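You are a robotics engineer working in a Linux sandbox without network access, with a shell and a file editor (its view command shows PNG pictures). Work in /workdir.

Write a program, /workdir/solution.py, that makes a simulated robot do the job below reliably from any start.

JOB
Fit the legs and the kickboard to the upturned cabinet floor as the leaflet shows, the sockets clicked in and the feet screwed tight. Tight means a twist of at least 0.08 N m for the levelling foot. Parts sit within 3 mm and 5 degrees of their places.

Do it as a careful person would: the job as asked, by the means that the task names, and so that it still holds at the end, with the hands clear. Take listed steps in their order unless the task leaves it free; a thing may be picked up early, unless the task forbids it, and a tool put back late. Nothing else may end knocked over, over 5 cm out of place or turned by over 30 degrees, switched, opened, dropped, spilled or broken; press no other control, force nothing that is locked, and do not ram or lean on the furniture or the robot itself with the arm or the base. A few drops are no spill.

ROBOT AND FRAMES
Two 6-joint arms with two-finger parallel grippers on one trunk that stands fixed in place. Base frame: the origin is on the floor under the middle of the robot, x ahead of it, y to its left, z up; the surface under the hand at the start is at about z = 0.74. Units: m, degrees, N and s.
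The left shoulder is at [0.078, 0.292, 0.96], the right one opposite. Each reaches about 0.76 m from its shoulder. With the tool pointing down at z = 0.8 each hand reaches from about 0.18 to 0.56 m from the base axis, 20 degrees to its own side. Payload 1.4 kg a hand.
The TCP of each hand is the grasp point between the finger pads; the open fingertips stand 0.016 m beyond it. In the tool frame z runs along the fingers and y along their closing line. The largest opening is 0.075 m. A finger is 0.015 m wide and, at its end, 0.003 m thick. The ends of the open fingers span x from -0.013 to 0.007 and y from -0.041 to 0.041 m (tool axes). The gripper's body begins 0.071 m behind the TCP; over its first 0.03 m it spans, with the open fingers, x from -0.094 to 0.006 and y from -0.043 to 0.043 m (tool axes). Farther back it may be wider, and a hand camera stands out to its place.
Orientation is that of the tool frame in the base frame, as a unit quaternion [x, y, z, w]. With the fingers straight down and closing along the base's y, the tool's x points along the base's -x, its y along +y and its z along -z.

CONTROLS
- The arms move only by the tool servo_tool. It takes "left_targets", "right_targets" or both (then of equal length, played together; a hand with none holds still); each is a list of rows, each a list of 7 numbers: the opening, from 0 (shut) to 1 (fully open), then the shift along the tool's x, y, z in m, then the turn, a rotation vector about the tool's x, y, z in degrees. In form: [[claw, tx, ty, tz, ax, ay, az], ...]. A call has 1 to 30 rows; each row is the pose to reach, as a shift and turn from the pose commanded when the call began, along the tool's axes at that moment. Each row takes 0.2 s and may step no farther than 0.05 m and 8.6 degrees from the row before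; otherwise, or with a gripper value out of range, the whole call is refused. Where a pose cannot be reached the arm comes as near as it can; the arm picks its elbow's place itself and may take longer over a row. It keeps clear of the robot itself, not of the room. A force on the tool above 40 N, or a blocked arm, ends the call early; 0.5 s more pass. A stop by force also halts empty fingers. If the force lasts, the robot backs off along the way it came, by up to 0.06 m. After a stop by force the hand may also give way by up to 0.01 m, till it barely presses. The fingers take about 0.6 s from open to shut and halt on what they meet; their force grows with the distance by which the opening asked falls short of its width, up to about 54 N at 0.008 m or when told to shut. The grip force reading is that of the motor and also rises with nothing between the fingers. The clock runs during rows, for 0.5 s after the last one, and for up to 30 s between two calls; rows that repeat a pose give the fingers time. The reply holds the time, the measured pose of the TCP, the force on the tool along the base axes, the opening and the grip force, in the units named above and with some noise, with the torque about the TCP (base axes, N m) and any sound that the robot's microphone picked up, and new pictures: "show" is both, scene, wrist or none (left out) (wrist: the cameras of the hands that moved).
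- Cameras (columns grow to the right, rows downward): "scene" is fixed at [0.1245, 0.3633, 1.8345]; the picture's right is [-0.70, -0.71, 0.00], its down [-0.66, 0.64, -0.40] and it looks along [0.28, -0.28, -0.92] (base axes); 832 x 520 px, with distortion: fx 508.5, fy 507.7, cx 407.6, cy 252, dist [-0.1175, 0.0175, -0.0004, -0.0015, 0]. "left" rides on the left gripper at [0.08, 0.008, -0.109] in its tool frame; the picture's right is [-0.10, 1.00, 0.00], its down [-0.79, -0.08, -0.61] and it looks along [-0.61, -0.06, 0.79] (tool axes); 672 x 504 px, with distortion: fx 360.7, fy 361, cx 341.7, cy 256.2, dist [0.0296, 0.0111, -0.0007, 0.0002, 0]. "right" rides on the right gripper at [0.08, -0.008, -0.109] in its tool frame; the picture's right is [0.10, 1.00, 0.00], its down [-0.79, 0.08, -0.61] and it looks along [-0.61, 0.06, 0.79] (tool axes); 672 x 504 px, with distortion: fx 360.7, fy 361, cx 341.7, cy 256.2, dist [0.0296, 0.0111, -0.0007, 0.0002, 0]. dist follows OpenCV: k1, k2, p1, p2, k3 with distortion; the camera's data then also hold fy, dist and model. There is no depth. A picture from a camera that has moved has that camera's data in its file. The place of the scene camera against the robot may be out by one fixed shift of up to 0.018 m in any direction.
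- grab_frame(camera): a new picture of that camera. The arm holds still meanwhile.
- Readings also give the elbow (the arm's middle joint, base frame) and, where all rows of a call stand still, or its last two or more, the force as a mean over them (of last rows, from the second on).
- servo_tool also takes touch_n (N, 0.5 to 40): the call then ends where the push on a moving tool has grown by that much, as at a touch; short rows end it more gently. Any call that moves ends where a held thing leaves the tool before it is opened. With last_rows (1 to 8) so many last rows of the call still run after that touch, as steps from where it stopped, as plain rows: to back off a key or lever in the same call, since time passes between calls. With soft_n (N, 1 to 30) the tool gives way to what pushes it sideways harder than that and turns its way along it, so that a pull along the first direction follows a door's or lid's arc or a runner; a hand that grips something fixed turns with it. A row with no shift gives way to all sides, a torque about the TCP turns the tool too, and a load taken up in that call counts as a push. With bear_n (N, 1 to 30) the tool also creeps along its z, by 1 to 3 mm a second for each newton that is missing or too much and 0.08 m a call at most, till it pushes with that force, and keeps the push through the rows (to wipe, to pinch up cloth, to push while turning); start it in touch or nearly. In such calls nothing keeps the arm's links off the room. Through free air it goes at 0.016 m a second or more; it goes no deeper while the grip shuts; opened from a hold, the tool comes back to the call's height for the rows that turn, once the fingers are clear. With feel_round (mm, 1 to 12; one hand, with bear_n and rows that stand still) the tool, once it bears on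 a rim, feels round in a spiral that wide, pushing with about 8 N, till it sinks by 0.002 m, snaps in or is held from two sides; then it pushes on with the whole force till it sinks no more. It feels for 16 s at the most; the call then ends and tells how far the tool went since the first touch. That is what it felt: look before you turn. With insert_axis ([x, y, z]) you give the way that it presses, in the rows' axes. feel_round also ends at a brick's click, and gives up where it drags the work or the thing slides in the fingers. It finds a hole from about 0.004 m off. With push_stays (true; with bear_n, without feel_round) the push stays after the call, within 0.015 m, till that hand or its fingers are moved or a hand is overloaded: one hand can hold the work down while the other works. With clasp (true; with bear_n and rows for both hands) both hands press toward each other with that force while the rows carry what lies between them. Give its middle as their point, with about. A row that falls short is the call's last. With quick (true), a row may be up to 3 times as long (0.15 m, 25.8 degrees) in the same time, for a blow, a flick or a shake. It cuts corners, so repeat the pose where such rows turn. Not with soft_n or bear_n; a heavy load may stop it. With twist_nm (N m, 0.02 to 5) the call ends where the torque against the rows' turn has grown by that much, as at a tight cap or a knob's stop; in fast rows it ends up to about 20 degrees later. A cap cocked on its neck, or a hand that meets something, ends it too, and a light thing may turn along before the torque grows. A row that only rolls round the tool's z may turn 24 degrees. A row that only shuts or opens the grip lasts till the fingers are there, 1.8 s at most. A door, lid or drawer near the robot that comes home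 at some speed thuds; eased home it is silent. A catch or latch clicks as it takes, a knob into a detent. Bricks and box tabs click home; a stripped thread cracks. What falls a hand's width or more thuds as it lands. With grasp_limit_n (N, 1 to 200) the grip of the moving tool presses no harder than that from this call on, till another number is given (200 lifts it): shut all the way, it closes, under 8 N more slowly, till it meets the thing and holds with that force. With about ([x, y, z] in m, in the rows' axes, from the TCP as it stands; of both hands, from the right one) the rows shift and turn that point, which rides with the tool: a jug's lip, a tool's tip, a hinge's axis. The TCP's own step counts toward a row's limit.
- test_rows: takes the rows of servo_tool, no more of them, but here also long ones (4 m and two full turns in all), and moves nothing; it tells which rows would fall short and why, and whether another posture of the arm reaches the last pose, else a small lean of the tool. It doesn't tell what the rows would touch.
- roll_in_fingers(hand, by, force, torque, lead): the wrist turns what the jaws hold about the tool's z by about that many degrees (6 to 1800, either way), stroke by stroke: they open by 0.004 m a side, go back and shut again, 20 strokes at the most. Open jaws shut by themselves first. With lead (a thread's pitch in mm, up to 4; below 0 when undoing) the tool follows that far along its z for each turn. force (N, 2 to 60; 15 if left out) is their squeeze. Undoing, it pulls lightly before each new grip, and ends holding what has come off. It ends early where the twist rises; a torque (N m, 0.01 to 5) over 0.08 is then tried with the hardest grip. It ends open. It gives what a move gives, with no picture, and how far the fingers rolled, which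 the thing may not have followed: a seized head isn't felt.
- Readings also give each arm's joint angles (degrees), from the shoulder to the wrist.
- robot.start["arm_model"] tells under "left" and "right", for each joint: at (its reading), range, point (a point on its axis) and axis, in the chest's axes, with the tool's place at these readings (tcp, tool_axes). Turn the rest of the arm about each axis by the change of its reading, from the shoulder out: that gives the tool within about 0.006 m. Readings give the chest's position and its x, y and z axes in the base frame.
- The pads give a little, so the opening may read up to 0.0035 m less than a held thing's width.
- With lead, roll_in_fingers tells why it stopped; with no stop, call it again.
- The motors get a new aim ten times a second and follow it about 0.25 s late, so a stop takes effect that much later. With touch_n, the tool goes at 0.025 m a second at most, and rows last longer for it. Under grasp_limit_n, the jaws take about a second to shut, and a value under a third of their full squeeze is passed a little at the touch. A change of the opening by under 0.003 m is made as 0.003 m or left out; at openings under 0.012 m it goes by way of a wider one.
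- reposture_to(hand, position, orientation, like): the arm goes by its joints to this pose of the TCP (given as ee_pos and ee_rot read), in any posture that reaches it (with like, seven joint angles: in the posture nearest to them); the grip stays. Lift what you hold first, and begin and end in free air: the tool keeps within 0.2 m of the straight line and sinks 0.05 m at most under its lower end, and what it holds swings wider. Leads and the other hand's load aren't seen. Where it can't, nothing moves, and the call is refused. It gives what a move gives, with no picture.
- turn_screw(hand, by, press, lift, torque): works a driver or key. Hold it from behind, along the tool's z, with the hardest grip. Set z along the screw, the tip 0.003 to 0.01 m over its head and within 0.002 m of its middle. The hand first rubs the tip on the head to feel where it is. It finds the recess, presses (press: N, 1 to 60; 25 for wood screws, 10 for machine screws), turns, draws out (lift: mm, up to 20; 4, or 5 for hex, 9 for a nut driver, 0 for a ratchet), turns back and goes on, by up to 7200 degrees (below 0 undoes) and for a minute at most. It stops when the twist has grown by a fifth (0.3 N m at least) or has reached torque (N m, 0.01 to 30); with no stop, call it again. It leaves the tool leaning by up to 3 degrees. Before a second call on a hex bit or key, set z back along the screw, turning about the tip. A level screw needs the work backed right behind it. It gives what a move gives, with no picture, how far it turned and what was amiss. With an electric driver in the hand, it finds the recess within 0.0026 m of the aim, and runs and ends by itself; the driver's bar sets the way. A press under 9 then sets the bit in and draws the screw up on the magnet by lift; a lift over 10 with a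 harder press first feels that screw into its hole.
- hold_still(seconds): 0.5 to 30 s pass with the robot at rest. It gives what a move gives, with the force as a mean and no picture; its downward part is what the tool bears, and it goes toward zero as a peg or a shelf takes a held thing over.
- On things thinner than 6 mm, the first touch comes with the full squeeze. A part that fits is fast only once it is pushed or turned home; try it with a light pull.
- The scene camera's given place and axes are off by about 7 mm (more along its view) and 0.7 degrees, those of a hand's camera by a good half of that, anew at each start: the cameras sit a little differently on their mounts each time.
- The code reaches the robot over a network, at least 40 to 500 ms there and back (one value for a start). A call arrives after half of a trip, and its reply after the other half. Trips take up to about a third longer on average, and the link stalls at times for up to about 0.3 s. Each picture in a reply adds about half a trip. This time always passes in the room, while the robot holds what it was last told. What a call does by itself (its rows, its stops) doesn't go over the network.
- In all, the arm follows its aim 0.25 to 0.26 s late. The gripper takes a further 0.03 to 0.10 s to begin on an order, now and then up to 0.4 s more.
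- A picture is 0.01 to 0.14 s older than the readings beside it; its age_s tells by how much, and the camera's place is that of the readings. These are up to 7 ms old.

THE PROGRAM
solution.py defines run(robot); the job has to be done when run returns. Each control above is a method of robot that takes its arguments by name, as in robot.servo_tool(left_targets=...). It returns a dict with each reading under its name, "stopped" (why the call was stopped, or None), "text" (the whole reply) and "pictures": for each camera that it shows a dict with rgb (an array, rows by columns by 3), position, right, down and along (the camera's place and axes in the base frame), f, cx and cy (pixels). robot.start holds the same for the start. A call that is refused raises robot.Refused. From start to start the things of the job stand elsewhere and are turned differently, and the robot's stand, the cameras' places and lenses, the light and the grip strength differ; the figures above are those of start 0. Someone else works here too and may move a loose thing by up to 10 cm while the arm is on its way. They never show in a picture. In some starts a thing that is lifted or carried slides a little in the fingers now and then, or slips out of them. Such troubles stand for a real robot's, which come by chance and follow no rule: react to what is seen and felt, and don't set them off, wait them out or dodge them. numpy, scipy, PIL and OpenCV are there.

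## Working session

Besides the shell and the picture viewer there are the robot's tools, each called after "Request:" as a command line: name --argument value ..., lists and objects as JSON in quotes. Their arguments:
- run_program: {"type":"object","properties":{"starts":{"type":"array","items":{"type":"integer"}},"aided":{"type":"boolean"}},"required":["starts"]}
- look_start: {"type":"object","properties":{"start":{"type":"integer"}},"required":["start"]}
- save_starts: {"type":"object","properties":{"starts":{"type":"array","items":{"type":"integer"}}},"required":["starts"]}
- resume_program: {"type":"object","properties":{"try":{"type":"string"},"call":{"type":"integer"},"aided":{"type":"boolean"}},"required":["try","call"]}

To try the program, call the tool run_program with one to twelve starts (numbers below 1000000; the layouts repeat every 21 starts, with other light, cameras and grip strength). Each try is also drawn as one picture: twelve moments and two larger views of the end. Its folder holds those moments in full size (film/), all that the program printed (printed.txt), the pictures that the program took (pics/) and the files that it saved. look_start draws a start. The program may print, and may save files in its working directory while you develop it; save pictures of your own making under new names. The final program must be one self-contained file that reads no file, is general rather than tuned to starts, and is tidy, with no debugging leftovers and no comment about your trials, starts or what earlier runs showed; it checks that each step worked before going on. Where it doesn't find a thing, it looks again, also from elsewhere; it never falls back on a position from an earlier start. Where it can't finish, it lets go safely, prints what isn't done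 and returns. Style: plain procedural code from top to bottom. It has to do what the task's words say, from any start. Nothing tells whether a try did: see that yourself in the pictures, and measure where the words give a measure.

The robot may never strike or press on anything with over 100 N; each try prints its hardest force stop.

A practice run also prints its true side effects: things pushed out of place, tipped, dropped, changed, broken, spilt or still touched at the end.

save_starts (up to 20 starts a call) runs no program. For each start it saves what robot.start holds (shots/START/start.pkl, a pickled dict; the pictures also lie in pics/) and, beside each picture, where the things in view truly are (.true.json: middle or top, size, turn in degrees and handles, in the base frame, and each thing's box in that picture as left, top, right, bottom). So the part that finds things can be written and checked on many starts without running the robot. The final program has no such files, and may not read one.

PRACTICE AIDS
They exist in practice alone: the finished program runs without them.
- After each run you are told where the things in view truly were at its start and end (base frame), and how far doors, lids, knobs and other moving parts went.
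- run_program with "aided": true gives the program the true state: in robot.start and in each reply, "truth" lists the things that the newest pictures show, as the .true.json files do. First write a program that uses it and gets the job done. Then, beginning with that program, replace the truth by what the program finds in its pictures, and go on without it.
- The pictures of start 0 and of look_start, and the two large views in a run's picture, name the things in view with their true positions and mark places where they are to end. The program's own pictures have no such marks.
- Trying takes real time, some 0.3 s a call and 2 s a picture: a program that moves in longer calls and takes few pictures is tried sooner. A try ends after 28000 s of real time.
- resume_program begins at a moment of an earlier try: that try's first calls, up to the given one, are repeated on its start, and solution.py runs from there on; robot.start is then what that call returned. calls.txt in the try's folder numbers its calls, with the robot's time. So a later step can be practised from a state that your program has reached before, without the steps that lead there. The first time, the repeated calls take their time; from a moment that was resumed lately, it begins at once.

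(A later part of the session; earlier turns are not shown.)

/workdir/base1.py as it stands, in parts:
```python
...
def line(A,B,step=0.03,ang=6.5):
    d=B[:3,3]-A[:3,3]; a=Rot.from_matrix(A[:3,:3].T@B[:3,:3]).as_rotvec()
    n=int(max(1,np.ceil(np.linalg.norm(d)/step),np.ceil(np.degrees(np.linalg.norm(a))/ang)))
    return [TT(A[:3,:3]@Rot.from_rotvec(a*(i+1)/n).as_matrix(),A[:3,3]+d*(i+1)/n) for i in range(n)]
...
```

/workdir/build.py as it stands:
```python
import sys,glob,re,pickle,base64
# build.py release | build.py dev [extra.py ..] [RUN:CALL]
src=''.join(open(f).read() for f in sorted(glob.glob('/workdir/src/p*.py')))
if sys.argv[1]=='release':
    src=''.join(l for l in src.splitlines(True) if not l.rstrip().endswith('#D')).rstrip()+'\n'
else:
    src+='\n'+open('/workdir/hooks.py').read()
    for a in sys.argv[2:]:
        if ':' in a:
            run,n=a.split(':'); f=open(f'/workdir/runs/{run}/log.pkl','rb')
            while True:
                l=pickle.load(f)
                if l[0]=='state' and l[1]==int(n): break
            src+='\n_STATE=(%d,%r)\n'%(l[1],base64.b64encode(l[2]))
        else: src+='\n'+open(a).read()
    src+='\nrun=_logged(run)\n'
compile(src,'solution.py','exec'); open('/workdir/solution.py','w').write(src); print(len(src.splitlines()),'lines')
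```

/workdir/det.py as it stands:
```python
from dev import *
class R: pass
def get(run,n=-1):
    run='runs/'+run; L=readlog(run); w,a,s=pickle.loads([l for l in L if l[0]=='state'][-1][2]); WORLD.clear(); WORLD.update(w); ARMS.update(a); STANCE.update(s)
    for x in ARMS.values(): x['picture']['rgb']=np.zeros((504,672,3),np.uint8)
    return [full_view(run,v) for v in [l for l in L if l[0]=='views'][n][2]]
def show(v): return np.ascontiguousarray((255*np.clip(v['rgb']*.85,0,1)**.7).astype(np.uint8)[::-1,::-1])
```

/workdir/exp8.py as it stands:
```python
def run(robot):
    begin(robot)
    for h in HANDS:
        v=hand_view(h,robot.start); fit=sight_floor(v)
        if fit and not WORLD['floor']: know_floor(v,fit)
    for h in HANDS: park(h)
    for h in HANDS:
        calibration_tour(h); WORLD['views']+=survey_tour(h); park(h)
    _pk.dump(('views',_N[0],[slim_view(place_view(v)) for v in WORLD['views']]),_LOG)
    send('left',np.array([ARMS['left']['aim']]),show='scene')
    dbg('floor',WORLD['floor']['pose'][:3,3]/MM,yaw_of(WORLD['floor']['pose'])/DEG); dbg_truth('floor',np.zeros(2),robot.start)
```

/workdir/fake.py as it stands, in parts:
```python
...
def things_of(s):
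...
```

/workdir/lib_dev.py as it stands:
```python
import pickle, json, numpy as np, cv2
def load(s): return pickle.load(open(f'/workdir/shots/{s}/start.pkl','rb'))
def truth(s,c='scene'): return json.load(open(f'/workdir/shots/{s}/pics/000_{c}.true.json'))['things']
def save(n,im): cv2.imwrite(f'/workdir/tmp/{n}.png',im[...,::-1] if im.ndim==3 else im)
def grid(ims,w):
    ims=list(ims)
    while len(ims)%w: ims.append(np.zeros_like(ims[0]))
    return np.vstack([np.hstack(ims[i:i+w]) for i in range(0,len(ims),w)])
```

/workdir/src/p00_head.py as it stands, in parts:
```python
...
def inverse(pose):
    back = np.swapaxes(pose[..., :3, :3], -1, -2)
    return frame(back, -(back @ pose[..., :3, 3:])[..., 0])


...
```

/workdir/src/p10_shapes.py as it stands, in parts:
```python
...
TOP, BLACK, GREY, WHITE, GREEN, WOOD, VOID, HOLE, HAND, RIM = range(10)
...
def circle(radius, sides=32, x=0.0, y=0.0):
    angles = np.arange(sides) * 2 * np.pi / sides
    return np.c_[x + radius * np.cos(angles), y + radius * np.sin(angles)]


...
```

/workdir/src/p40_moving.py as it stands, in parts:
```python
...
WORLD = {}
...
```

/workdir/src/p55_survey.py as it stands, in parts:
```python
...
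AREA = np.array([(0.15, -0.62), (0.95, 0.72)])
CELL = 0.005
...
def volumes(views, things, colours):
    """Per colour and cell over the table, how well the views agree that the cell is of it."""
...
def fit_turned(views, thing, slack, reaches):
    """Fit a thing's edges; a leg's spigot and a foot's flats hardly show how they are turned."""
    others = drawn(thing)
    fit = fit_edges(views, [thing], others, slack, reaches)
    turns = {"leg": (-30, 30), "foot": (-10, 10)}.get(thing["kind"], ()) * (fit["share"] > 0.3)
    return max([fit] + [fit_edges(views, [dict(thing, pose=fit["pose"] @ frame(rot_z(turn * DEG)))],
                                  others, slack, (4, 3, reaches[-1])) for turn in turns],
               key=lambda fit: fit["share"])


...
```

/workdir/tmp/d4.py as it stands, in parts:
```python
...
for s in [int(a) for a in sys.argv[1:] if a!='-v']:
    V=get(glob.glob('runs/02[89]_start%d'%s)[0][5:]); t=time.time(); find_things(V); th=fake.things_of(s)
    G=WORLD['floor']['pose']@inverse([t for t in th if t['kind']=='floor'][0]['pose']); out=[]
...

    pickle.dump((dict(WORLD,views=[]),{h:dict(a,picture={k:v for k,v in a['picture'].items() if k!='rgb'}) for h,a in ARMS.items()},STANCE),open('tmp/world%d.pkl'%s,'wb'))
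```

```bash
cd /workdir; python3 - <<'E'
f='src/p55_survey.py'; s=open(f).read()
s=s.replace('''    turns = {"leg": (-30, 30), "foot": (-10, 10)}.get(thing["kind"], ()) * (fit["share"] > 0.3)
''','''    turns = {"leg": (-30, 30), "foot": (-10, 10)}.get(thing["kind"], ()) if fit["share"] > 0.5 else ()
''')
open(f,'w').write(s)
E
python3 build.py dev exp8.py
export OMP_NUM_THREADS=1 OPENBLAS_NUM_THREADS=1; (python3 tmp/d4.py 0 1 2 3 4 5 -v > tmp/o1.txt 2>&1 &  python3 tmp/d4.py 6 7 8 9 10 -v > tmp/o2.txt 2>&1; wait); grep -hv "^   " tmp/o1.txt tmp/o2.txt
```

```text
1995 lines
0 46s 19 ['leg [-1. -1. -0.] y12 t0', 'leg [ 0.  1. -0.] y7 t0']
1 52s 19 ['leg [ 3.  1. -0.] y-6 t0', 'clip [-4. -3.  2.] y-1 t0', 'foot [-4. -1.  1.] y-7 t0']
2 45s 19 ['leg [-4.  2.  2.] y2 t0', 'leg [-2.  1. -1.] y-19 t0', 'leg [-4. -2.  1.] y-8 t0', 'leg [-2.  0.  1.] y-6 t0']
3 48s 19 ['leg [-1.  2.  0.] y19 t0', 'leg [-1.  1.  1.] y-7 t0', 'leg [-0.  1. -0.] y5 t0']
4 44s 19 ['leg [ 2. -1. -2.] y-31 t0', 'leg [ 2. -1. -0.] y11 t0', 'leg [ 2. -0. -2.] y-5 t0']
5 64s 19 ['leg [ 1. -0.  0.] y6 t0', 'leg [ 3. -1. -2.] y-7 t0', 'foot [-33.   0.  36.] y-2 t82']
6 48s 19 ['leg [ 3. -1. -2.] y-42 t0', 'leg [ 2. -0. -0.] y-17 t0']
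7 45s 19 ['leg [-3. -1.  1.] y-6 t0', 'socket [-5.  1.  1.] y0 t0']
8 47s 19 ['leg [ 0.  2. -1.] y-8 t0', 'foot [-17. -21.  27.] y2 t55']
9 44s 19 ['leg [-1. -1.  1.] y-26 t0', 'leg [-3.  2.  1.] y-13 t0']
10 45s 19 []
```

Request:
run_program --starts '[11,12,13,14,15,16,17,18,19,20]' --aided true

```text
start 11: the program ran to its end; ended at 180 s after 65 calls; force stops 0; side effects: none; picture: runs/029_start11/film.png
truly, at the start (base frame, m): cabinet floor middle [0.339, -0.006, 0.748], turned -88.0 degrees; cabinet leg middle [0.59, 0.279, 0.787], turned -59.0 degrees; cabinet leg middle [0.432, 0.317, 0.787], turned 66.0 degrees; cabinet leg middle [0.333, 0.432, 0.787], turned 78.0 degrees; cabinet leg middle [0.585, 0.064, 0.787], turned -92.0 degrees; plinth clip middle [0.271, -0.256, 0.748], turned -80.0 degrees; plinth clip middle [0.23, -0.349, 0.748], turned -92.0 degrees; green kickboard middle [0.509, 0.03, 0.803], turned -90.0 degrees; leg socket middle [0.292, 0.323, 0.759], turned -129.0 degrees; levelling foot middle [0.211, -0.085, 0.772], turned -124.0 degrees; leg socket middle [0.432, 0.417, 0.759], turned 121.0 degrees; levelling foot middle [0.308, -0.395, 0.772], turned -17.0 degrees; leg socket middle [0.576, 0.386, 0.759], turned 74.0 degrees; levelling foot middle [0.388, -0.406, 0.772], turned -8.0 degrees; leg socket middle [0.224, 0.471, 0.759], turned -31.0 degrees; levelling foot middle [0.58, -0.29, 0.772], turned 157.0 degrees
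truly, at the end (base frame, m): cabinet floor middle [0.339, -0.006, 0.748], turned -88.0 degrees; cabinet leg middle [0.59, 0.279, 0.787], turned -59.0 degrees; cabinet leg middle [0.432, 0.317, 0.787], turned 66.0 degrees; cabinet leg middle [0.333, 0.432, 0.787], turned 78.0 degrees; cabinet leg middle [0.585, 0.064, 0.787], turned -92.0 degrees; plinth clip middle [0.271, -0.256, 0.748], turned -80.0 degrees; plinth clip middle [0.23, -0.349, 0.748], turned -92.0 degrees; green kickboard middle [0.509, 0.03, 0.803], turned -90.0 degrees; leg socket middle [0.292, 0.323, 0.759], turned -129.0 degrees; levelling foot middle [0.211, -0.085, 0.772], turned -124.0 degrees; leg socket middle [0.432, 0.417, 0.759], turned 121.0 degrees; levelling foot middle [0.308, -0.395, 0.772], turned -17.0 degrees; leg socket middle [0.576, 0.386, 0.759], turned 74.0 degrees; levelling foot middle [0.388, -0.406, 0.772], turned -8.0 degrees; leg socket middle [0.224, 0.471, 0.759], turned -31.0 degrees; levelling foot middle [0.58, -0.29, 0.772], turned 157.0 degrees

start 12: the program ran to its end; ended at 156 s after 63 calls; force stops 0; side effects: none; picture: runs/029_start12/film.png
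truly, at the start (base frame, m): cabinet floor middle [0.377, 0.032, 0.748], turned -91.0 degrees; cabinet leg middle [0.675, 0.424, 0.787], turned -146.0 degrees; cabinet leg middle [0.533, 0.434, 0.787], turned 42.0 degrees; cabinet leg middle [0.678, 0.089, 0.787], turned 88.0 degrees; cabinet leg middle [0.63, 0.321, 0.787], turned -114.0 degrees; plinth clip middle [0.342, -0.19, 0.748], turned -173.0 degrees; plinth clip middle [0.315, -0.308, 0.748], turned 65.0 degrees; green kickboard middle [0.559, 0.03, 0.803], turned -90.0 degrees; leg socket middle [0.355, 0.29, 0.759], turned 36.0 degrees; levelling foot middle [0.593, -0.263, 0.772], turned 76.0 degrees; leg socket middle [0.281, 0.501, 0.759], turned 40.0 degrees; levelling foot middle [0.25, -0.19, 0.772], turned 86.0 degrees; leg socket middle [0.478, 0.306, 0.759], turned -152.0 degrees; levelling foot middle [0.635, -0.124, 0.772], turned -67.0 degrees; leg socket middle [0.444, 0.471, 0.759], turned -134.0 degrees; levelling foot middle [0.411, -0.397, 0.772], turned -2.0 degrees
truly, at the end (base frame, m): cabinet floor middle [0.377, 0.032, 0.748], turned -91.0 degrees; cabinet leg middle [0.675, 0.424, 0.787], turned -146.0 degrees; cabinet leg middle [0.533, 0.434, 0.787], turned 42.0 degrees; cabinet leg middle [0.678, 0.089, 0.787], turned 88.0 degrees; cabinet leg middle [0.63, 0.321, 0.787], turned -114.0 degrees; plinth clip middle [0.342, -0.19, 0.748], turned -173.0 degrees; plinth clip middle [0.315, -0.308, 0.748], turned 65.0 degrees; green kickboard middle [0.559, 0.03, 0.803], turned -90.0 degrees; leg socket middle [0.355, 0.29, 0.759], turned 36.0 degrees; levelling foot middle [0.593, -0.263, 0.772], turned 76.0 degrees; leg socket middle [0.281, 0.501, 0.759], turned 40.0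 degrees; levelling foot middle [0.25, -0.19, 0.772], turned 86.0 degrees; leg socket middle [0.478, 0.306, 0.759], turned -152.0 degrees; leg socket middle [0.444, 0.471, 0.759], turned -134.0 degrees

start 13: the program ran to its end; ended at 171 s after 63 calls; force stops 0; side effects: none; picture: runs/029_start13/film.png
truly, at the start (base frame, m): cabinet floor middle [0.431, 0.104, 0.748], turned -88.0 degrees; cabinet leg middle [0.666, 0.1, 0.787], turned -125.0 degrees; cabinet leg middle [0.74, 0.328, 0.787], turned -61.0 degrees; cabinet leg middle [0.467, 0.335, 0.787], turned 159.0 degrees; cabinet leg middle [0.617, 0.509, 0.787], turned -12.0 degrees; plinth clip middle [0.461, -0.373, 0.748], turned 170.0 degrees; plinth clip middle [0.556, -0.34, 0.748], turned 120.0 degrees; green kickboard middle [0.609, 0.08, 0.803], turned -90.0 degrees; leg socket middle [0.386, 0.558, 0.759], turned -145.0 degrees; levelling foot middle [0.64, -0.338, 0.772], turned -71.0 degrees; leg socket middle [0.336, 0.421, 0.759], turned -71.0 degrees; levelling foot middle [0.664, -0.207, 0.772], turned 153.0 degrees; leg socket middle [0.588, 0.368, 0.759], turned -126.0 degrees; levelling foot middle [0.316, -0.336, 0.772], turned -9.0 degrees; leg socket middle [0.497, 0.505, 0.759], turned 98.0 degrees; levelling foot middle [0.371, -0.162, 0.772], turned 115.0 degrees
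truly, at the end (base frame, m): cabinet floor middle [0.431, 0.104, 0.748], turned -88.0 degrees; cabinet leg middle [0.74, 0.328, 0.787], turned -61.0 degrees; cabinet leg middle [0.467, 0.335, 0.787], turned 159.0 degrees; cabinet leg middle [0.617, 0.509, 0.787], turned -12.0 degrees; plinth clip middle [0.461, -0.373, 0.748], turned 170.0 degrees; plinth clip middle [0.556, -0.34, 0.748], turned 120.0 degrees; green kickboard middle [0.609, 0.08, 0.803], turned -90.0 degrees; leg socket middle [0.386, 0.558, 0.759], turned -145.0 degrees; levelling foot middle [0.64, -0.338, 0.772], turned -71.0 degrees; leg socket middle [0.336, 0.421, 0.759], turned -71.0 degrees; levelling foot middle [0.664, -0.207, 0.772], turned 153.0 degrees; leg socket middle [0.588, 0.368, 0.759], turned -126.0 degrees; levelling foot middle [0.316, -0.336, 0.772], turned -9.0 degrees; leg socket middle [0.497, 0.505, 0.759], turned 98.0 degrees; levelling foot middle [0.371, -0.162, 0.772], turned 115.0 degrees

start 14: the program ran to its end; ended at 167 s after 65 calls; force stops 0; side effects: none; picture: runs/029_start14/film.png
truly, at the start (base frame, m): cabinet floor middle [0.364, -0.006, 0.748], turned -91.0 degrees; cabinet leg middle [0.678, 0.014, 0.787], turned -8.0 degrees; cabinet leg middle [0.608, 0.257, 0.787], turned 70.0 degrees; cabinet leg middle [0.744, 0.248, 0.787], turned 60.0 degrees; cabinet leg middle [0.461, 0.363, 0.787], turned 105.0 degrees; plinth clip middle [0.283, -0.434, 0.748], turned 10.0 degrees; plinth clip middle [0.514, -0.414, 0.748], turned 115.0 degrees; green kickboard middle [0.559, 0.03, 0.803], turned -90.0 degrees; leg socket middle [0.294, 0.355, 0.759], turned 52.0 degrees; levelling foot middle [0.277, -0.288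, 0.772], turned 49.0 degrees; leg socket middle [0.605, 0.441, 0.759], turned -88.0 degrees; levelling foot middle [0.365, -0.402, 0.772], turned -39.0 degrees; leg socket middle [0.429, 0.257, 0.759], turned -1.0 degrees; levelling foot middle [0.625, -0.227, 0.772], turned 173.0 degrees; leg socket middle [0.391, 0.478, 0.759], turned -126.0 degrees; levelling foot middle [0.63, -0.112, 0.772], turned 125.0 degrees
truly, at the end (base frame, m): cabinet floor middle [0.364, -0.006, 0.748], turned -91.0 degrees; cabinet leg middle [0.678, 0.014, 0.787], turned -8.0 degrees; cabinet leg middle [0.461, 0.363, 0.787], turned 105.0 degrees; plinth clip middle [0.283, -0.434, 0.748], turned 10.0 degrees; plinth clip middle [0.514, -0.414, 0.748], turned 115.0 degrees; green kickboard middle [0.559, 0.03, 0.803], turned -90.0 degrees; leg socket middle [0.294, 0.355, 0.759], turned 52.0 degrees; levelling foot middle [0.277, -0.288, 0.772], turned 49.0 degrees; leg socket middle [0.605, 0.441, 0.759], turned -88.0 degrees; levelling foot middle [0.365, -0.402, 0.772], turned -39.0 degrees; leg socket middle [0.429, 0.257, 0.759], turned -1.0 degrees; levelling foot middle [0.625, -0.227, 0.772], turned 173.0 degrees; leg socket middle [0.391, 0.478, 0.759], turned -126.0 degrees; levelling foot middle [0.63, -0.112, 0.772], turned 125.0 degrees

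start 15: the program ran to its end; ended at 178 s after 68 calls; force stops 0; side effects: none; picture: runs/029_start15/film.png
truly, at the start (base frame, m): cabinet floor middle [0.38, -0.02, 0.748], turned -90.0 degrees; cabinet leg middle [0.629, -0.021, 0.787], turned 70.0 degrees; cabinet leg middle [0.592, 0.344, 0.787], turned -159.0 degrees; cabinet leg middle [0.256, 0.42, 0.787], turned -42.0 degrees; cabinet leg middle [0.491, 0.209, 0.787], turned 106.0 degrees; plinth clip middle [0.268, -0.256, 0.748], turned -116.0 degrees; plinth clip middle [0.352, -0.273, 0.748], turned 69.0 degrees; green kickboard middle [0.559, -0.02, 0.803], turned -90.0 degrees; leg socket middle [0.414, 0.445, 0.759], turned 65.0 degrees; levelling foot middle [0.627, -0.398, 0.772], turned -70.0 degrees; leg socket middle [0.398, 0.263, 0.759], turned -90.0 degrees; levelling foot middle [0.6, -0.31, 0.759], turned 74.0 degrees; leg socket middle [0.31, 0.275, 0.759], turned 160.0 degrees; levelling foot middle [0.456, -0.234, 0.772], turned -94.0 degrees; leg socket middle [0.631, 0.197, 0.759], turned 47.0 degrees; levelling foot middle [0.345, -0.465, 0.772], turned -97.0 degrees
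truly, at the end (base frame, m): cabinet floor middle [0.38, -0.02, 0.748], turned -90.0 degrees; cabinet leg middle [0.629, -0.021, 0.787], turned 70.0 degrees; cabinet leg middle [0.592, 0.344, 0.787], turned -159.0 degrees; cabinet leg middle [0.256, 0.42, 0.787], turned -42.0 degrees; cabinet leg middle [0.491, 0.209, 0.787], turned 106.0 degrees; plinth clip middle [0.268, -0.256, 0.748], turned -116.0 degrees; plinth clip middle [0.352, -0.273, 0.748], turned 69.0 degrees; green kickboard middle [0.559, -0.02, 0.803], turned -90.0 degrees; leg socket middle [0.414, 0.445, 0.759], turned 65.0 degrees; levelling foot middle [0.627, -0.398, 0.772], turned -70.0 degrees; leg socket middle [0.398, 0.263, 0.759], turned -90.0 degrees; levelling foot middle [0.6, -0.31, 0.759], turned 74.0 degrees; leg socket middle [0.31, 0.275, 0.759], turned 160.0 degrees; levelling foot middle [0.456, -0.234, 0.772], turned -94.0 degrees; leg socket middle [0.631, 0.197, 0.759], turned 47.0 degrees; levelling foot middle [0.345, -0.465, 0.772], turned -97.0 degrees

start 16: the program ran to its end; ended at 166 s after 64 calls; force stops 0; side effects: none; picture: runs/029_start16/film.png
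truly, at the start (base frame, m): cabinet floor middle [0.372, 0.029, 0.748], turned -93.0 degrees; cabinet leg middle [0.261, 0.441, 0.787], turned -60.0 degrees; cabinet leg middle [0.388, 0.28, 0.787], turned -168.0 degrees; cabinet leg middle [0.748, 0.339, 0.787], turned 169.0 degrees; cabinet leg middle [0.708, 0.163, 0.787], turned 15.0 degrees; plinth clip middle [0.61, -0.401, 0.748], turned 93.0 degrees; plinth clip middle [0.375, -0.243, 0.748], turned -145.0 degrees; green kickboard middle [0.559, 0.03, 0.803], turned -90.0 degrees; leg socket middle [0.513, 0.265, 0.759], turned 177.0 degrees; levelling foot middle [0.254, -0.199, 0.772], turned -145.0 degrees; leg socket middle [0.485, 0.385, 0.759], turned -17.0 degrees; levelling foot middle [0.597, -0.229, 0.772], turned -141.0 degrees; leg socket middle [0.387, 0.393, 0.759], turned -147.0 degrees; levelling foot middle [0.267, -0.36, 0.772], turned 142.0 degrees; leg socket middle [0.632, 0.411, 0.759], turned -85.0 degrees; levelling foot middle [0.464, -0.422, 0.772], turned -68.0 degrees
truly, at the end (base frame, m): cabinet floor middle [0.372, 0.029, 0.748], turned -93.0 degrees; cabinet leg middle [0.261, 0.441, 0.787], turned -60.0 degrees; cabinet leg middle [0.388, 0.28, 0.787], turned -168.0 degrees; cabinet leg middle [0.748, 0.339, 0.787], turned 169.0 degrees; cabinet leg middle [0.708, 0.163, 0.787], turned 15.0 degrees; plinth clip middle [0.61, -0.401, 0.748], turned 93.0 degrees; plinth clip middle [0.375, -0.243, 0.748], turned -145.0 degrees; green kickboard middle [0.559, 0.03, 0.803], turned -90.0 degrees; leg socket middle [0.513, 0.265, 0.759], turned 177.0 degrees; levelling foot middle [0.254, -0.199, 0.772], turned -145.0 degrees; leg socket middle [0.485, 0.385, 0.759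], turned -17.0 degrees; levelling foot middle [0.597, -0.229, 0.772], turned -141.0 degrees; leg socket middle [0.387, 0.393, 0.759], turned -147.0 degrees; levelling foot middle [0.267, -0.36, 0.772], turned 142.0 degrees; leg socket middle [0.632, 0.411, 0.759], turned -85.0 degrees; levelling foot middle [0.464, -0.422, 0.772], turned -68.0 degrees

start 17: the program ran to its end; ended at 151 s after 62 calls; force stops 0; side effects: none; picture: runs/029_start17/film.png
truly, at the start (base frame, m): cabinet floor middle [0.439, -0.021, 0.748], turned -96.0 degrees; cabinet leg middle [0.447, 0.359, 0.787], turned -102.0 degrees; cabinet leg middle [0.452, 0.219, 0.787], turned 2.0 degrees; cabinet leg middle [0.569, 0.35, 0.787], turned 27.0 degrees; cabinet leg middle [0.426, 0.44, 0.787], turned 0.0 degrees; plinth clip middle [0.398, -0.341, 0.748], turned -68.0 degrees; plinth clip middle [0.317, -0.292, 0.748], turned 172.0 degrees; green kickboard middle [0.609, -0.02, 0.803], turned -90.0 degrees; leg socket middle [0.529, 0.266, 0.759], turned 54.0 degrees; levelling foot middle [0.457, -0.259, 0.783], turned -41.0 degrees; leg socket middle [0.811, 0.247, 0.759], turned -73.0 degrees; levelling foot middle [0.665, -0.316, 0.772], turned -29.0 degrees; leg socket middle [0.327, 0.284, 0.759], turned -138.0 degrees; levelling foot middle [0.372, -0.448, 0.772], turned 4.0 degrees; leg socket middle [0.7, 0.145, 0.759], turned -77.0 degrees; levelling foot middle [0.476, -0.454, 0.772], turned 130.0 degrees
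truly, at the end (base frame, m): cabinet floor middle [0.439, -0.021, 0.748], turned -96.0 degrees; cabinet leg middle [0.447, 0.359, 0.787], turned -102.0 degrees; cabinet leg middle [0.452, 0.219, 0.787], turned 2.0 degrees; cabinet leg middle [0.569, 0.35, 0.787], turned 27.0 degrees; cabinet leg middle [0.426, 0.44, 0.787], turned 0.0 degrees; plinth clip middle [0.398, -0.341, 0.748], turned -68.0 degrees; plinth clip middle [0.317, -0.292, 0.748], turned 172.0 degrees; green kickboard middle [0.609, -0.02, 0.803], turned -90.0 degrees; leg socket middle [0.529, 0.266, 0.759], turned 54.0 degrees; levelling foot middle [0.457, -0.259, 0.783], turned -41.0 degrees; leg socket middle [0.811, 0.247, 0.759], turned -73.0 degrees; levelling foot middle [0.665, -0.316, 0.772], turned -29.0 degrees; leg socket middle [0.327, 0.284, 0.759], turned -138.0 degrees; levelling foot middle [0.372, -0.448, 0.772], turned 4.0 degrees; leg socket middle [0.7, 0.145, 0.759], turned -77.0 degrees; levelling foot middle [0.476, -0.454, 0.772], turned 130.0 degrees

start 18: the program ran to its end; ended at 182 s after 67 calls; force stops 0; side effects: none; picture: runs/029_start18/film.png
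truly, at the start (base frame, m): cabinet floor middle [0.397, 0.132, 0.748], turned -91.0 degrees; cabinet leg middle [0.622, 0.19, 0.787], turned -128.0 degrees; cabinet leg middle [0.336, 0.519, 0.787], turned -82.0 degrees; cabinet leg middle [0.663, 0.288, 0.787], turned -92.0 degrees; cabinet leg middle [0.601, 0.543, 0.787], turned 1.0 degrees; plinth clip middle [0.281, -0.124, 0.748], turned 120.0 degrees; plinth clip middle [0.376, -0.161, 0.748], turned -156.0 degrees; green kickboard middle [0.559, 0.13, 0.803], turned -90.0 degrees; leg socket middle [0.65, 0.356, 0.759], turned 86.0 degrees; levelling foot middle [0.455, -0.14, 0.784], turned -90.0 degrees; leg socket middle [0.298, 0.39, 0.759], turned -2.0 degrees; levelling foot middle [0.402, -0.052, 0.772], turned -105.0 degrees; leg socket middle [0.493, 0.399, 0.759], turned -9.0 degrees; levelling foot middle [0.24, -0.219, 0.772], turned -115.0 degrees; leg socket middle [0.389, 0.419, 0.759], turned -51.0 degrees; levelling foot middle [0.588, -0.095, 0.772], turned -26.0 degrees
truly, at the end (base frame, m): cabinet floor middle [0.397, 0.132, 0.748], turned -91.0 degrees; cabinet leg middle [0.622, 0.19, 0.787], turned -128.0 degrees; cabinet leg middle [0.336, 0.519, 0.787], turned -82.0 degrees; cabinet leg middle [0.663, 0.288, 0.787], turned -92.0 degrees; cabinet leg middle [0.601, 0.543, 0.787], turned 1.0 degrees; plinth clip middle [0.281, -0.124, 0.748], turned 120.0 degrees; plinth clip middle [0.376, -0.161, 0.748], turned -156.0 degrees; green kickboard middle [0.559, 0.13, 0.803], turned -90.0 degrees; leg socket middle [0.65, 0.356, 0.759], turned 86.0 degrees; levelling foot middle [0.455, -0.14, 0.784], turned -90.0 degrees; leg socket middle [0.298, 0.39, 0.759], turned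 -2.0 degrees; levelling foot middle [0.402, -0.052, 0.772], turned -105.0 degrees; leg socket middle [0.493, 0.399, 0.759], turned -9.0 degrees; levelling foot middle [0.24, -0.219, 0.772], turned -115.0 degrees; leg socket middle [0.389, 0.419, 0.759], turned -51.0 degrees; levelling foot middle [0.588, -0.095, 0.772], turned -26.0 degrees

start 19: the program ran to its end; ended at 168 s after 66 calls; force stops 0; side effects: none; picture: runs/029_start19/film.png
truly, at the start (base frame, m): cabinet floor middle [0.414, 0.028, 0.748], turned -91.0 degrees; cabinet leg middle [0.332, 0.364, 0.787], turned -95.0 degrees; cabinet leg middle [0.689, 0.331, 0.787], turned -147.0 degrees; cabinet leg middle [0.441, 0.282, 0.787], turned 121.0 degrees; cabinet leg middle [0.599, 0.262, 0.787], turned -156.0 degrees; plinth clip middle [0.402, -0.234, 0.748], turned -58.0 degrees; plinth clip middle [0.334, -0.377, 0.748], turned 17.0 degrees; green kickboard middle [0.609, 0.03, 0.803], turned -90.0 degrees; leg socket middle [0.348, 0.298, 0.759], turned -100.0 degrees; levelling foot middle [0.297, -0.2, 0.772], turned -101.0 degrees; leg socket middle [0.442, 0.452, 0.759], turned -46.0 degrees; levelling foot middle [0.66, -0.356, 0.772], turned -21.0 degrees; leg socket middle [0.539, 0.335, 0.759], turned -92.0 degrees; levelling foot middle [0.486, -0.393, 0.772], turned 57.0 degrees; leg socket middle [0.536, 0.445, 0.759], turned -170.0 degrees; levelling foot middle [0.676, -0.044, 0.772], turned 117.0 degrees
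truly, at the end (base frame, m): cabinet floor middle [0.414, 0.028, 0.748], turned -91.0 degrees; cabinet leg middle [0.332, 0.364, 0.787], turned -95.0 degrees; cabinet leg middle [0.689, 0.331, 0.787], turned -147.0 degrees; cabinet leg middle [0.599, 0.262, 0.787], turned -156.0 degrees; plinth clip middle [0.402, -0.234, 0.748], turned -58.0 degrees; plinth clip middle [0.334, -0.377, 0.748], turned 17.0 degrees; green kickboard middle [0.609, 0.03, 0.803], turned -90.0 degrees; levelling foot middle [0.297, -0.2, 0.772], turned -101.0 degrees; leg socket middle [0.442, 0.452, 0.759], turned -46.0 degrees; levelling foot middle [0.66, -0.356, 0.772], turned -21.0 degrees; leg socket middle [0.539, 0.335, 0.759], turned -92.0 degrees; levelling foot middle [0.486, -0.393, 0.772], turned 57.0 degrees; leg socket middle [0.536, 0.445, 0.759], turned -170.0 degrees; levelling foot middle [0.676, -0.044, 0.772], turned 117.0 degrees

start 20: the program ran to its end; ended at 171 s after 67 calls; force stops 0; side effects: none; picture: runs/029_start20/film.png
truly, at the start (base frame, m): cabinet floor middle [0.432, 0.029, 0.748], turned 84.0 degrees; cabinet leg middle [0.774, 0.143, 0.787], turned 12.0 degrees; cabinet leg middle [0.303, 0.263, 0.787], turned 150.0 degrees; cabinet leg middle [0.477, 0.442, 0.787], turned 78.0 degrees; cabinet leg middle [0.512, 0.324, 0.787], turned 157.0 degrees; plinth clip middle [0.376, -0.392, 0.748], turned 12.0 degrees; plinth clip middle [0.303, -0.244, 0.748], turned 136.0 degrees; green kickboard middle [0.609, 0.03, 0.803], turned -90.0 degrees; leg socket middle [0.631, 0.29, 0.759], turned -149.0 degrees; levelling foot middle [0.669, -0.189, 0.772], turned 64.0 degrees; leg socket middle [0.656, 0.437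, 0.759], turned -11.0 degrees; levelling foot middle [0.518, -0.404, 0.772], turned -167.0 degrees; leg socket middle [0.735, 0.06, 0.759], turned -32.0 degrees; levelling foot middle [0.688, -0.313, 0.772], turned 89.0 degrees; leg socket middle [0.37, 0.365, 0.759], turned -51.0 degrees; levelling foot middle [0.415, -0.243, 0.772], turned 142.0 degrees
truly, at the end (base frame, m): cabinet floor middle [0.432, 0.029, 0.748], turned 84.0 degrees; cabinet leg middle [0.774, 0.143, 0.787], turned 12.0 degrees; cabinet leg middle [0.303, 0.263, 0.787], turned 150.0 degrees; cabinet leg middle [0.477, 0.442, 0.787], turned 78.0 degrees; cabinet leg middle [0.512, 0.324, 0.787], turned 157.0 degrees; plinth clip middle [0.376, -0.392, 0.748], turned 12.0 degrees; plinth clip middle [0.303, -0.244, 0.748], turned 136.0 degrees; green kickboard middle [0.609, 0.03, 0.803], turned -90.0 degrees; leg socket middle [0.631, 0.29, 0.759], turned -149.0 degrees; levelling foot middle [0.669, -0.189, 0.772], turned 64.0 degrees; leg socket middle [0.656, 0.437, 0.759], turned -11.0 degrees; levelling foot middle [0.518, -0.404, 0.772], turned -167.0 degrees; leg socket middle [0.735, 0.06, 0.759], turned -32.0 degrees; levelling foot middle [0.688, -0.313, 0.772], turned 89.0 degrees; leg socket middle [0.37, 0.365, 0.759], turned -51.0 degrees; levelling foot middle [0.415, -0.243, 0.772], turned 142.0 degrees
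```

```bash
cd /workdir; export OMP_NUM_THREADS=1 OPENBLAS_NUM_THREADS=1; (python3 tmp/d4.py 11 12 13 14 15 -v > tmp/o1.txt 2>&1 &  python3 tmp/d4.py 16 17 18 19 20 -v > tmp/o2.txt 2>&1; wait); grep -hv "^   " tmp/o1.txt tmp/o2.txt; grep -h leaflet tmp/o1.txt tmp/o2.txt | tr '\n' ' '
```

```text
11 89s 17 ['leg [ 4.  0. -0.] y0 t0', 'clip [-48. -89.   1.] y-13 t0', 'clip [-5.  0.  1.] y-1 t0', 'foot [  85. -312.    1.] y-13 t0', 'foot [-6. -0.  1.] y-0 t0', 'foot [-6. -1.  1.] y-1 t0', 'socket [5. 0. 0.] y0 t0', 'foot [-4. -2. -0.] y1 t0']
12 63s 19 ['leg [ 1. -1.  0.] y7 t0', 'leg [ 1.  1. -0.] y-11 t0']
13 68s 19 ['leg [ 0. -2.  0.] y9 t0', 'leg [ 7.  1. -1.] y-5 t0', 'socket [4. 1. 2.] y-1 t0', 'foot [-5. -2.  1.] y0 t0', 'foot [-3. -3. -0.] y-2 t0', 'socket [ 4.  1. -1.] y-0 t0', 'socket [4. 2. 0.] y0 t0']
14 68s 19 ['leg [-0. -1. -0.] y-11 t0', 'leg [ 2.  0. -0.] y7 t0']
15 63s 19 ['leg [-1.  1. -0.] y16 t0', 'leg [ 0. -0.  0.] y7 t0', 'foot [-24.  21.  35.] y0 t72']
16 63s 19 ['leg [ 1.  1. -1.] y-8 t0']
17 61s 19 ['leg [ 2.  1. -2.] y31 t0', 'foot [-3. -0.  3.] y-1 t0']
18 63s 19 ['leg [-1.  3. -1.] y-24 t0', 'leg [-4. -0. -0.] y-4 t0', 'leg [-6.  3. -0.] y2 t0', 'socket [-5.  5. -0.] y0 t0']
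19 86s 18 ['leg [ 0. -1. -0.] y-19 t0', 'foot [ -10. -313.   -0.] y11 t0']
20 64s 19 ['leg [-7. -0.  2.] y-11 t0']
   leaflet 0.5 [ 0.73 -0.28] 88.0    leaflet 0.45 [ 0.79 -0.21] 92.0    leaflet 0.47 [ 0.83 -0.25] 92.0    leaflet 0.42 [ 0.81 -0.29] 92.0    leaflet 0.47 [ 0.79 -0.25] 92.0    leaflet 0.47 [ 0.77 -0.17] 86.0    leaflet 0.54 [ 0.81 -0.25] 80.0    leaflet 0.47 [ 0.74 -0.13] 82.0    leaflet 0.48 [ 0.85 -0.25] 92.0    leaflet 0.45 [ 0.83 -0.26] 88.0 
```

```bash
cd /workdir; awk '/^11 /{exit} {print}' tmp/o1.txt | awk '/part/{if(l)print l; l=$0; m=0;next} /confirm/{if($NF>m){m=$NF;b=$0}; l2=l} {if(b)l=substr(l,1,40)" "b}END{print l}' | cut -c1-110 | head -36; echo; awk '/^18 /{f=1} /^19 /{exit} f{print}' tmp/o2.txt | awk '/part/{if(l)print l; l=$0; m=0;b="";next} /confirm/{if($NF>m){m=$NF;b=$0}} {if(b)l=substr(l,1,40)" "b}END{print l}' | cut -c1-110 | tail -22
cat > tmp/d5.py <<'E'
import sys,time,glob; sys.path.insert(0,'/workdir')
from det import *
import fake,dev
ims=[]
def pic(a): return np.repeat(np.clip(a*255,0,255)[:,:,None],3,2).astype(np.uint8)
for s in map(int,sys.argv[1:]):
    views=get(glob.glob('runs/02[89]_start%d'%s)[0][5:]); w=pickle.load(open('tmp/world%d.pkl'%s,'rb'))[0]
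    K=[t for t in w['things'] if t['kind'] in('floor','block','board','stand','leaflet')]
    b,=volumes(views,K,(BLACK,))
    th=fake.things_of(s); G=WORLD['floor']['pose']@inverse([t for t in th if t['kind']=='floor'][0]['pose'])
    for a in (b[...,1],b[...,6],b[...,11]):
        im=cv2.resize(pic(a),None,fx=2,fy=2)
        for t in th:
            p=((G@t['pose'])[:2,3]-AREA[0])/CELL*2; cv2.circle(im,(int(p[1]),int(p[0])),2,(255,0,0),-1)
        for v in views:
            p=(v['pose'][:2,3]-AREA[0])/CELL*2; q=p+v['pose'][:2,2]*20; cv2.line(im,(int(p[1]),int(p[0])),(int(q[1]),int(q[0])),(0,255,0))
        ims.append(im[::-1,::-1])
save('a',grid(ims,3))
E
python3 tmp/d5.py 11 19
```

```text
    confirm block [ 430. -293.  761.] 0.    confirm block [ 430. -293.  761.] 0.09 0.99
   part [435. 305. 788.] 0.88    confirm leg [435. 305. 787.] 0.07 0.94
   part [ 245. -265.  748.] 0.84    confirm clip [ 247. -266.  746.] 0.02 0.68
   part [590. 265. 788.] 0.82    confirm leg [592. 262. 788.] 0.27 0.96
   part [ 565. -305.  772.] 0.78    confirm foot [ 565. -306.  772.] 0.02 0.99
   part [ 290. -405.  772.] 0.77    confirm foot [ 288. -404.  773.] 0.06 0.98
   part [340. 425. 788.] 0.77    confirm    confirm leg [340. 423. 787.] 0.13 0.79
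   part [295. 315. 759.] 0.77    confirm socket [296. 316. 759.] 0.1 0.85
   part [580. 370. 759.] 0.73    confirm    confirm socket [581. 369. 759.] 0.06 0.95
   part [440. 405. 759.] 0.7    confirm     confirm socket [438. 405. 758.] 0.01 0.81
   part [230. 465. 759.] 0.68    confirm    confirm socket [232. 464. 759.] 0.01 0.89
   part [ 370. -415.  772.] 0.66    confirm foot [ 368. -417.  773.] 0.14 0.93
   part [580.  50. 788.] 0.55    confirm leg [580.  48. 788.] 0.27 0.96
   part [ 205. -360.  748.] 0.53    confirm clip [ 201. -355.  748.] 0.01 0.7
   part [ 270. -240.  748.] 0.5    confirm clip [ 273. -241.  747.] 0.02 0.17
   part [ 265. -270.  748.] 0.49    confirm clip [ 266. -269.  747.] 0.02 0.22
   part [ 260. -255.  748.] 0.49    confirm clip [ 264. -254.  746.] 0.03 0.18
   part [ 384. -441.  766.] 0.47    conf    confirm foot [ 380. -439.  772.] 56.29 0.49
   part [ 280. -275.  748.] 0.45    confirm clip [ 280. -278.  748.] 0.01 0.19
   part [205. -90. 772.] 0.45    confirm    confirm foot [203. -90. 773.] 0.02 0.59
   part [ 395. -430.  748.] 0.43    conf    confirm foot [ 396. -423.  760.] 61.75 0.41
   part [408. 386. 765.] 0.43    confirm foot [415. 393. 757.] 86.82 0.57
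   part [ 212. -102.  782.] 0.43    conf    confirm foot [ 209. -100.  781.] 31.38 0.44
   part [212. -78. 782.] 0.42    confirm    confirm foot [202. -89. 773.] 0.04 0.66
   part [ 270. -290.  748.] 0.42    confirm clip [ 272. -293.  748.] 0.0 0.14
   part [541. 369. 765.] 0.42    confirm    confirm foot [553. 371. 758.] 82.35 0.55
   part [ 589. -323.  766.] 0.41    conf    confirm foot [ 598. -319.  756.] 66.3 0.53
   part [925.  55. 748.] 0.41    confirm clip [892.  57. 747.] 0.02 0.33
   part [920.  80. 748.] 0.41    confirm clip [907.  76. 748.] 0.02 0.21
   part [ 255. -235.  748.] 0.41    confirm clip [ 259. -230.  747.] 0.03 0.1
   part [ 570. -120.  748.] 0.41    conf    confirm foot [ 567. -111.  754.] 68.67 0.48
   part [920.  20. 748.] 0.41    confirm clip [892.  18. 747.] 0.01 0.29
   part [915. 115. 748.] 0.41    confirm clip [913. 114. 748.] 0.0 0.21
   part [ 370. -377.  806.] 0.41    conf    confirm foot [ 389. -380.  771.] 72.58 0.54
   part [ 555. -145.  748.] 0.4    confirm clip [ 555. -148.  748.] 0.0 0.16
   part [910.  90. 748.] 0.4    confirm clip [911.  88. 747.] 0.01 0.24

   part [ 704. -368.  766.] 0.4    confi    confirm foot [ 704. -369.  751.] 67.99 0.55
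   part [ 631. -326.  806.] 0.4    confi    confirm foot [ 640. -332.  791.] 104.5 0.49
   part [ 326. -205.  760.] 0.39    conf    confirm foot [ 329. -203.  752.] 51.69 0.47
   part [ 699. -342.  766.] 0.38    conf    confirm foot [ 699. -339.  763.] 57.78 0.53
   part [398. 446. 765.] 0.38    confirm foot [409. 452. 759.] 91.13 0.52
   part [491. 454. 765.] 0.38    confirm foot [504. 457. 760.] 91.82 0.52
   part [ 340. -370.  772.] 0.37    confirm foot [ 341. -370.  772.] 179.98 0.43
   part [ 670. -371.  765.] 0.37    conf    confirm foot [ 674. -366.  767.] 49.38 0.54
   part [ 706. -356.  766.] 0.37    conf    confirm foot [ 697. -342.  764.] 73.91 0.59
   part [681. 375. 765.] 0.37
   part [464. 291. 765.] 0.37
   part [ 294. -217.  760.] 0.37    confirm foot [ 294. -219.  762.] 75.3 0.37
   part [699. 370. 765.] 0.36
   part [ 235. -390.  772.] 0.36    conf    confirm foot [ 239. -391.  772.] 179.98 0.28
   part [666. 370. 765.] 0.36
   part [ 485. -354.  765.] 0.36    conf    confirm foot [ 490. -354.  760.] 83.5 0.55
   part [436. 320. 765.] 0.36    confirm foot [452. 317. 763.] 84.89 0.29
   part [609. 300. 765.] 0.36
   part [ 519. -365.  760.] 0.35    conf    confirm foot [ 517. -373.  768.] 46.48 0.58
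   part [420. 316. 765.] 0.35
   part [493. 331. 765.] 0.35    confirm foot [505. 335. 763.] 92.76 0.5
   part [ 526. -380.  760.] 0.35    conf    confirm foot [ 525. -394.  770.] 179.98 0.48
```

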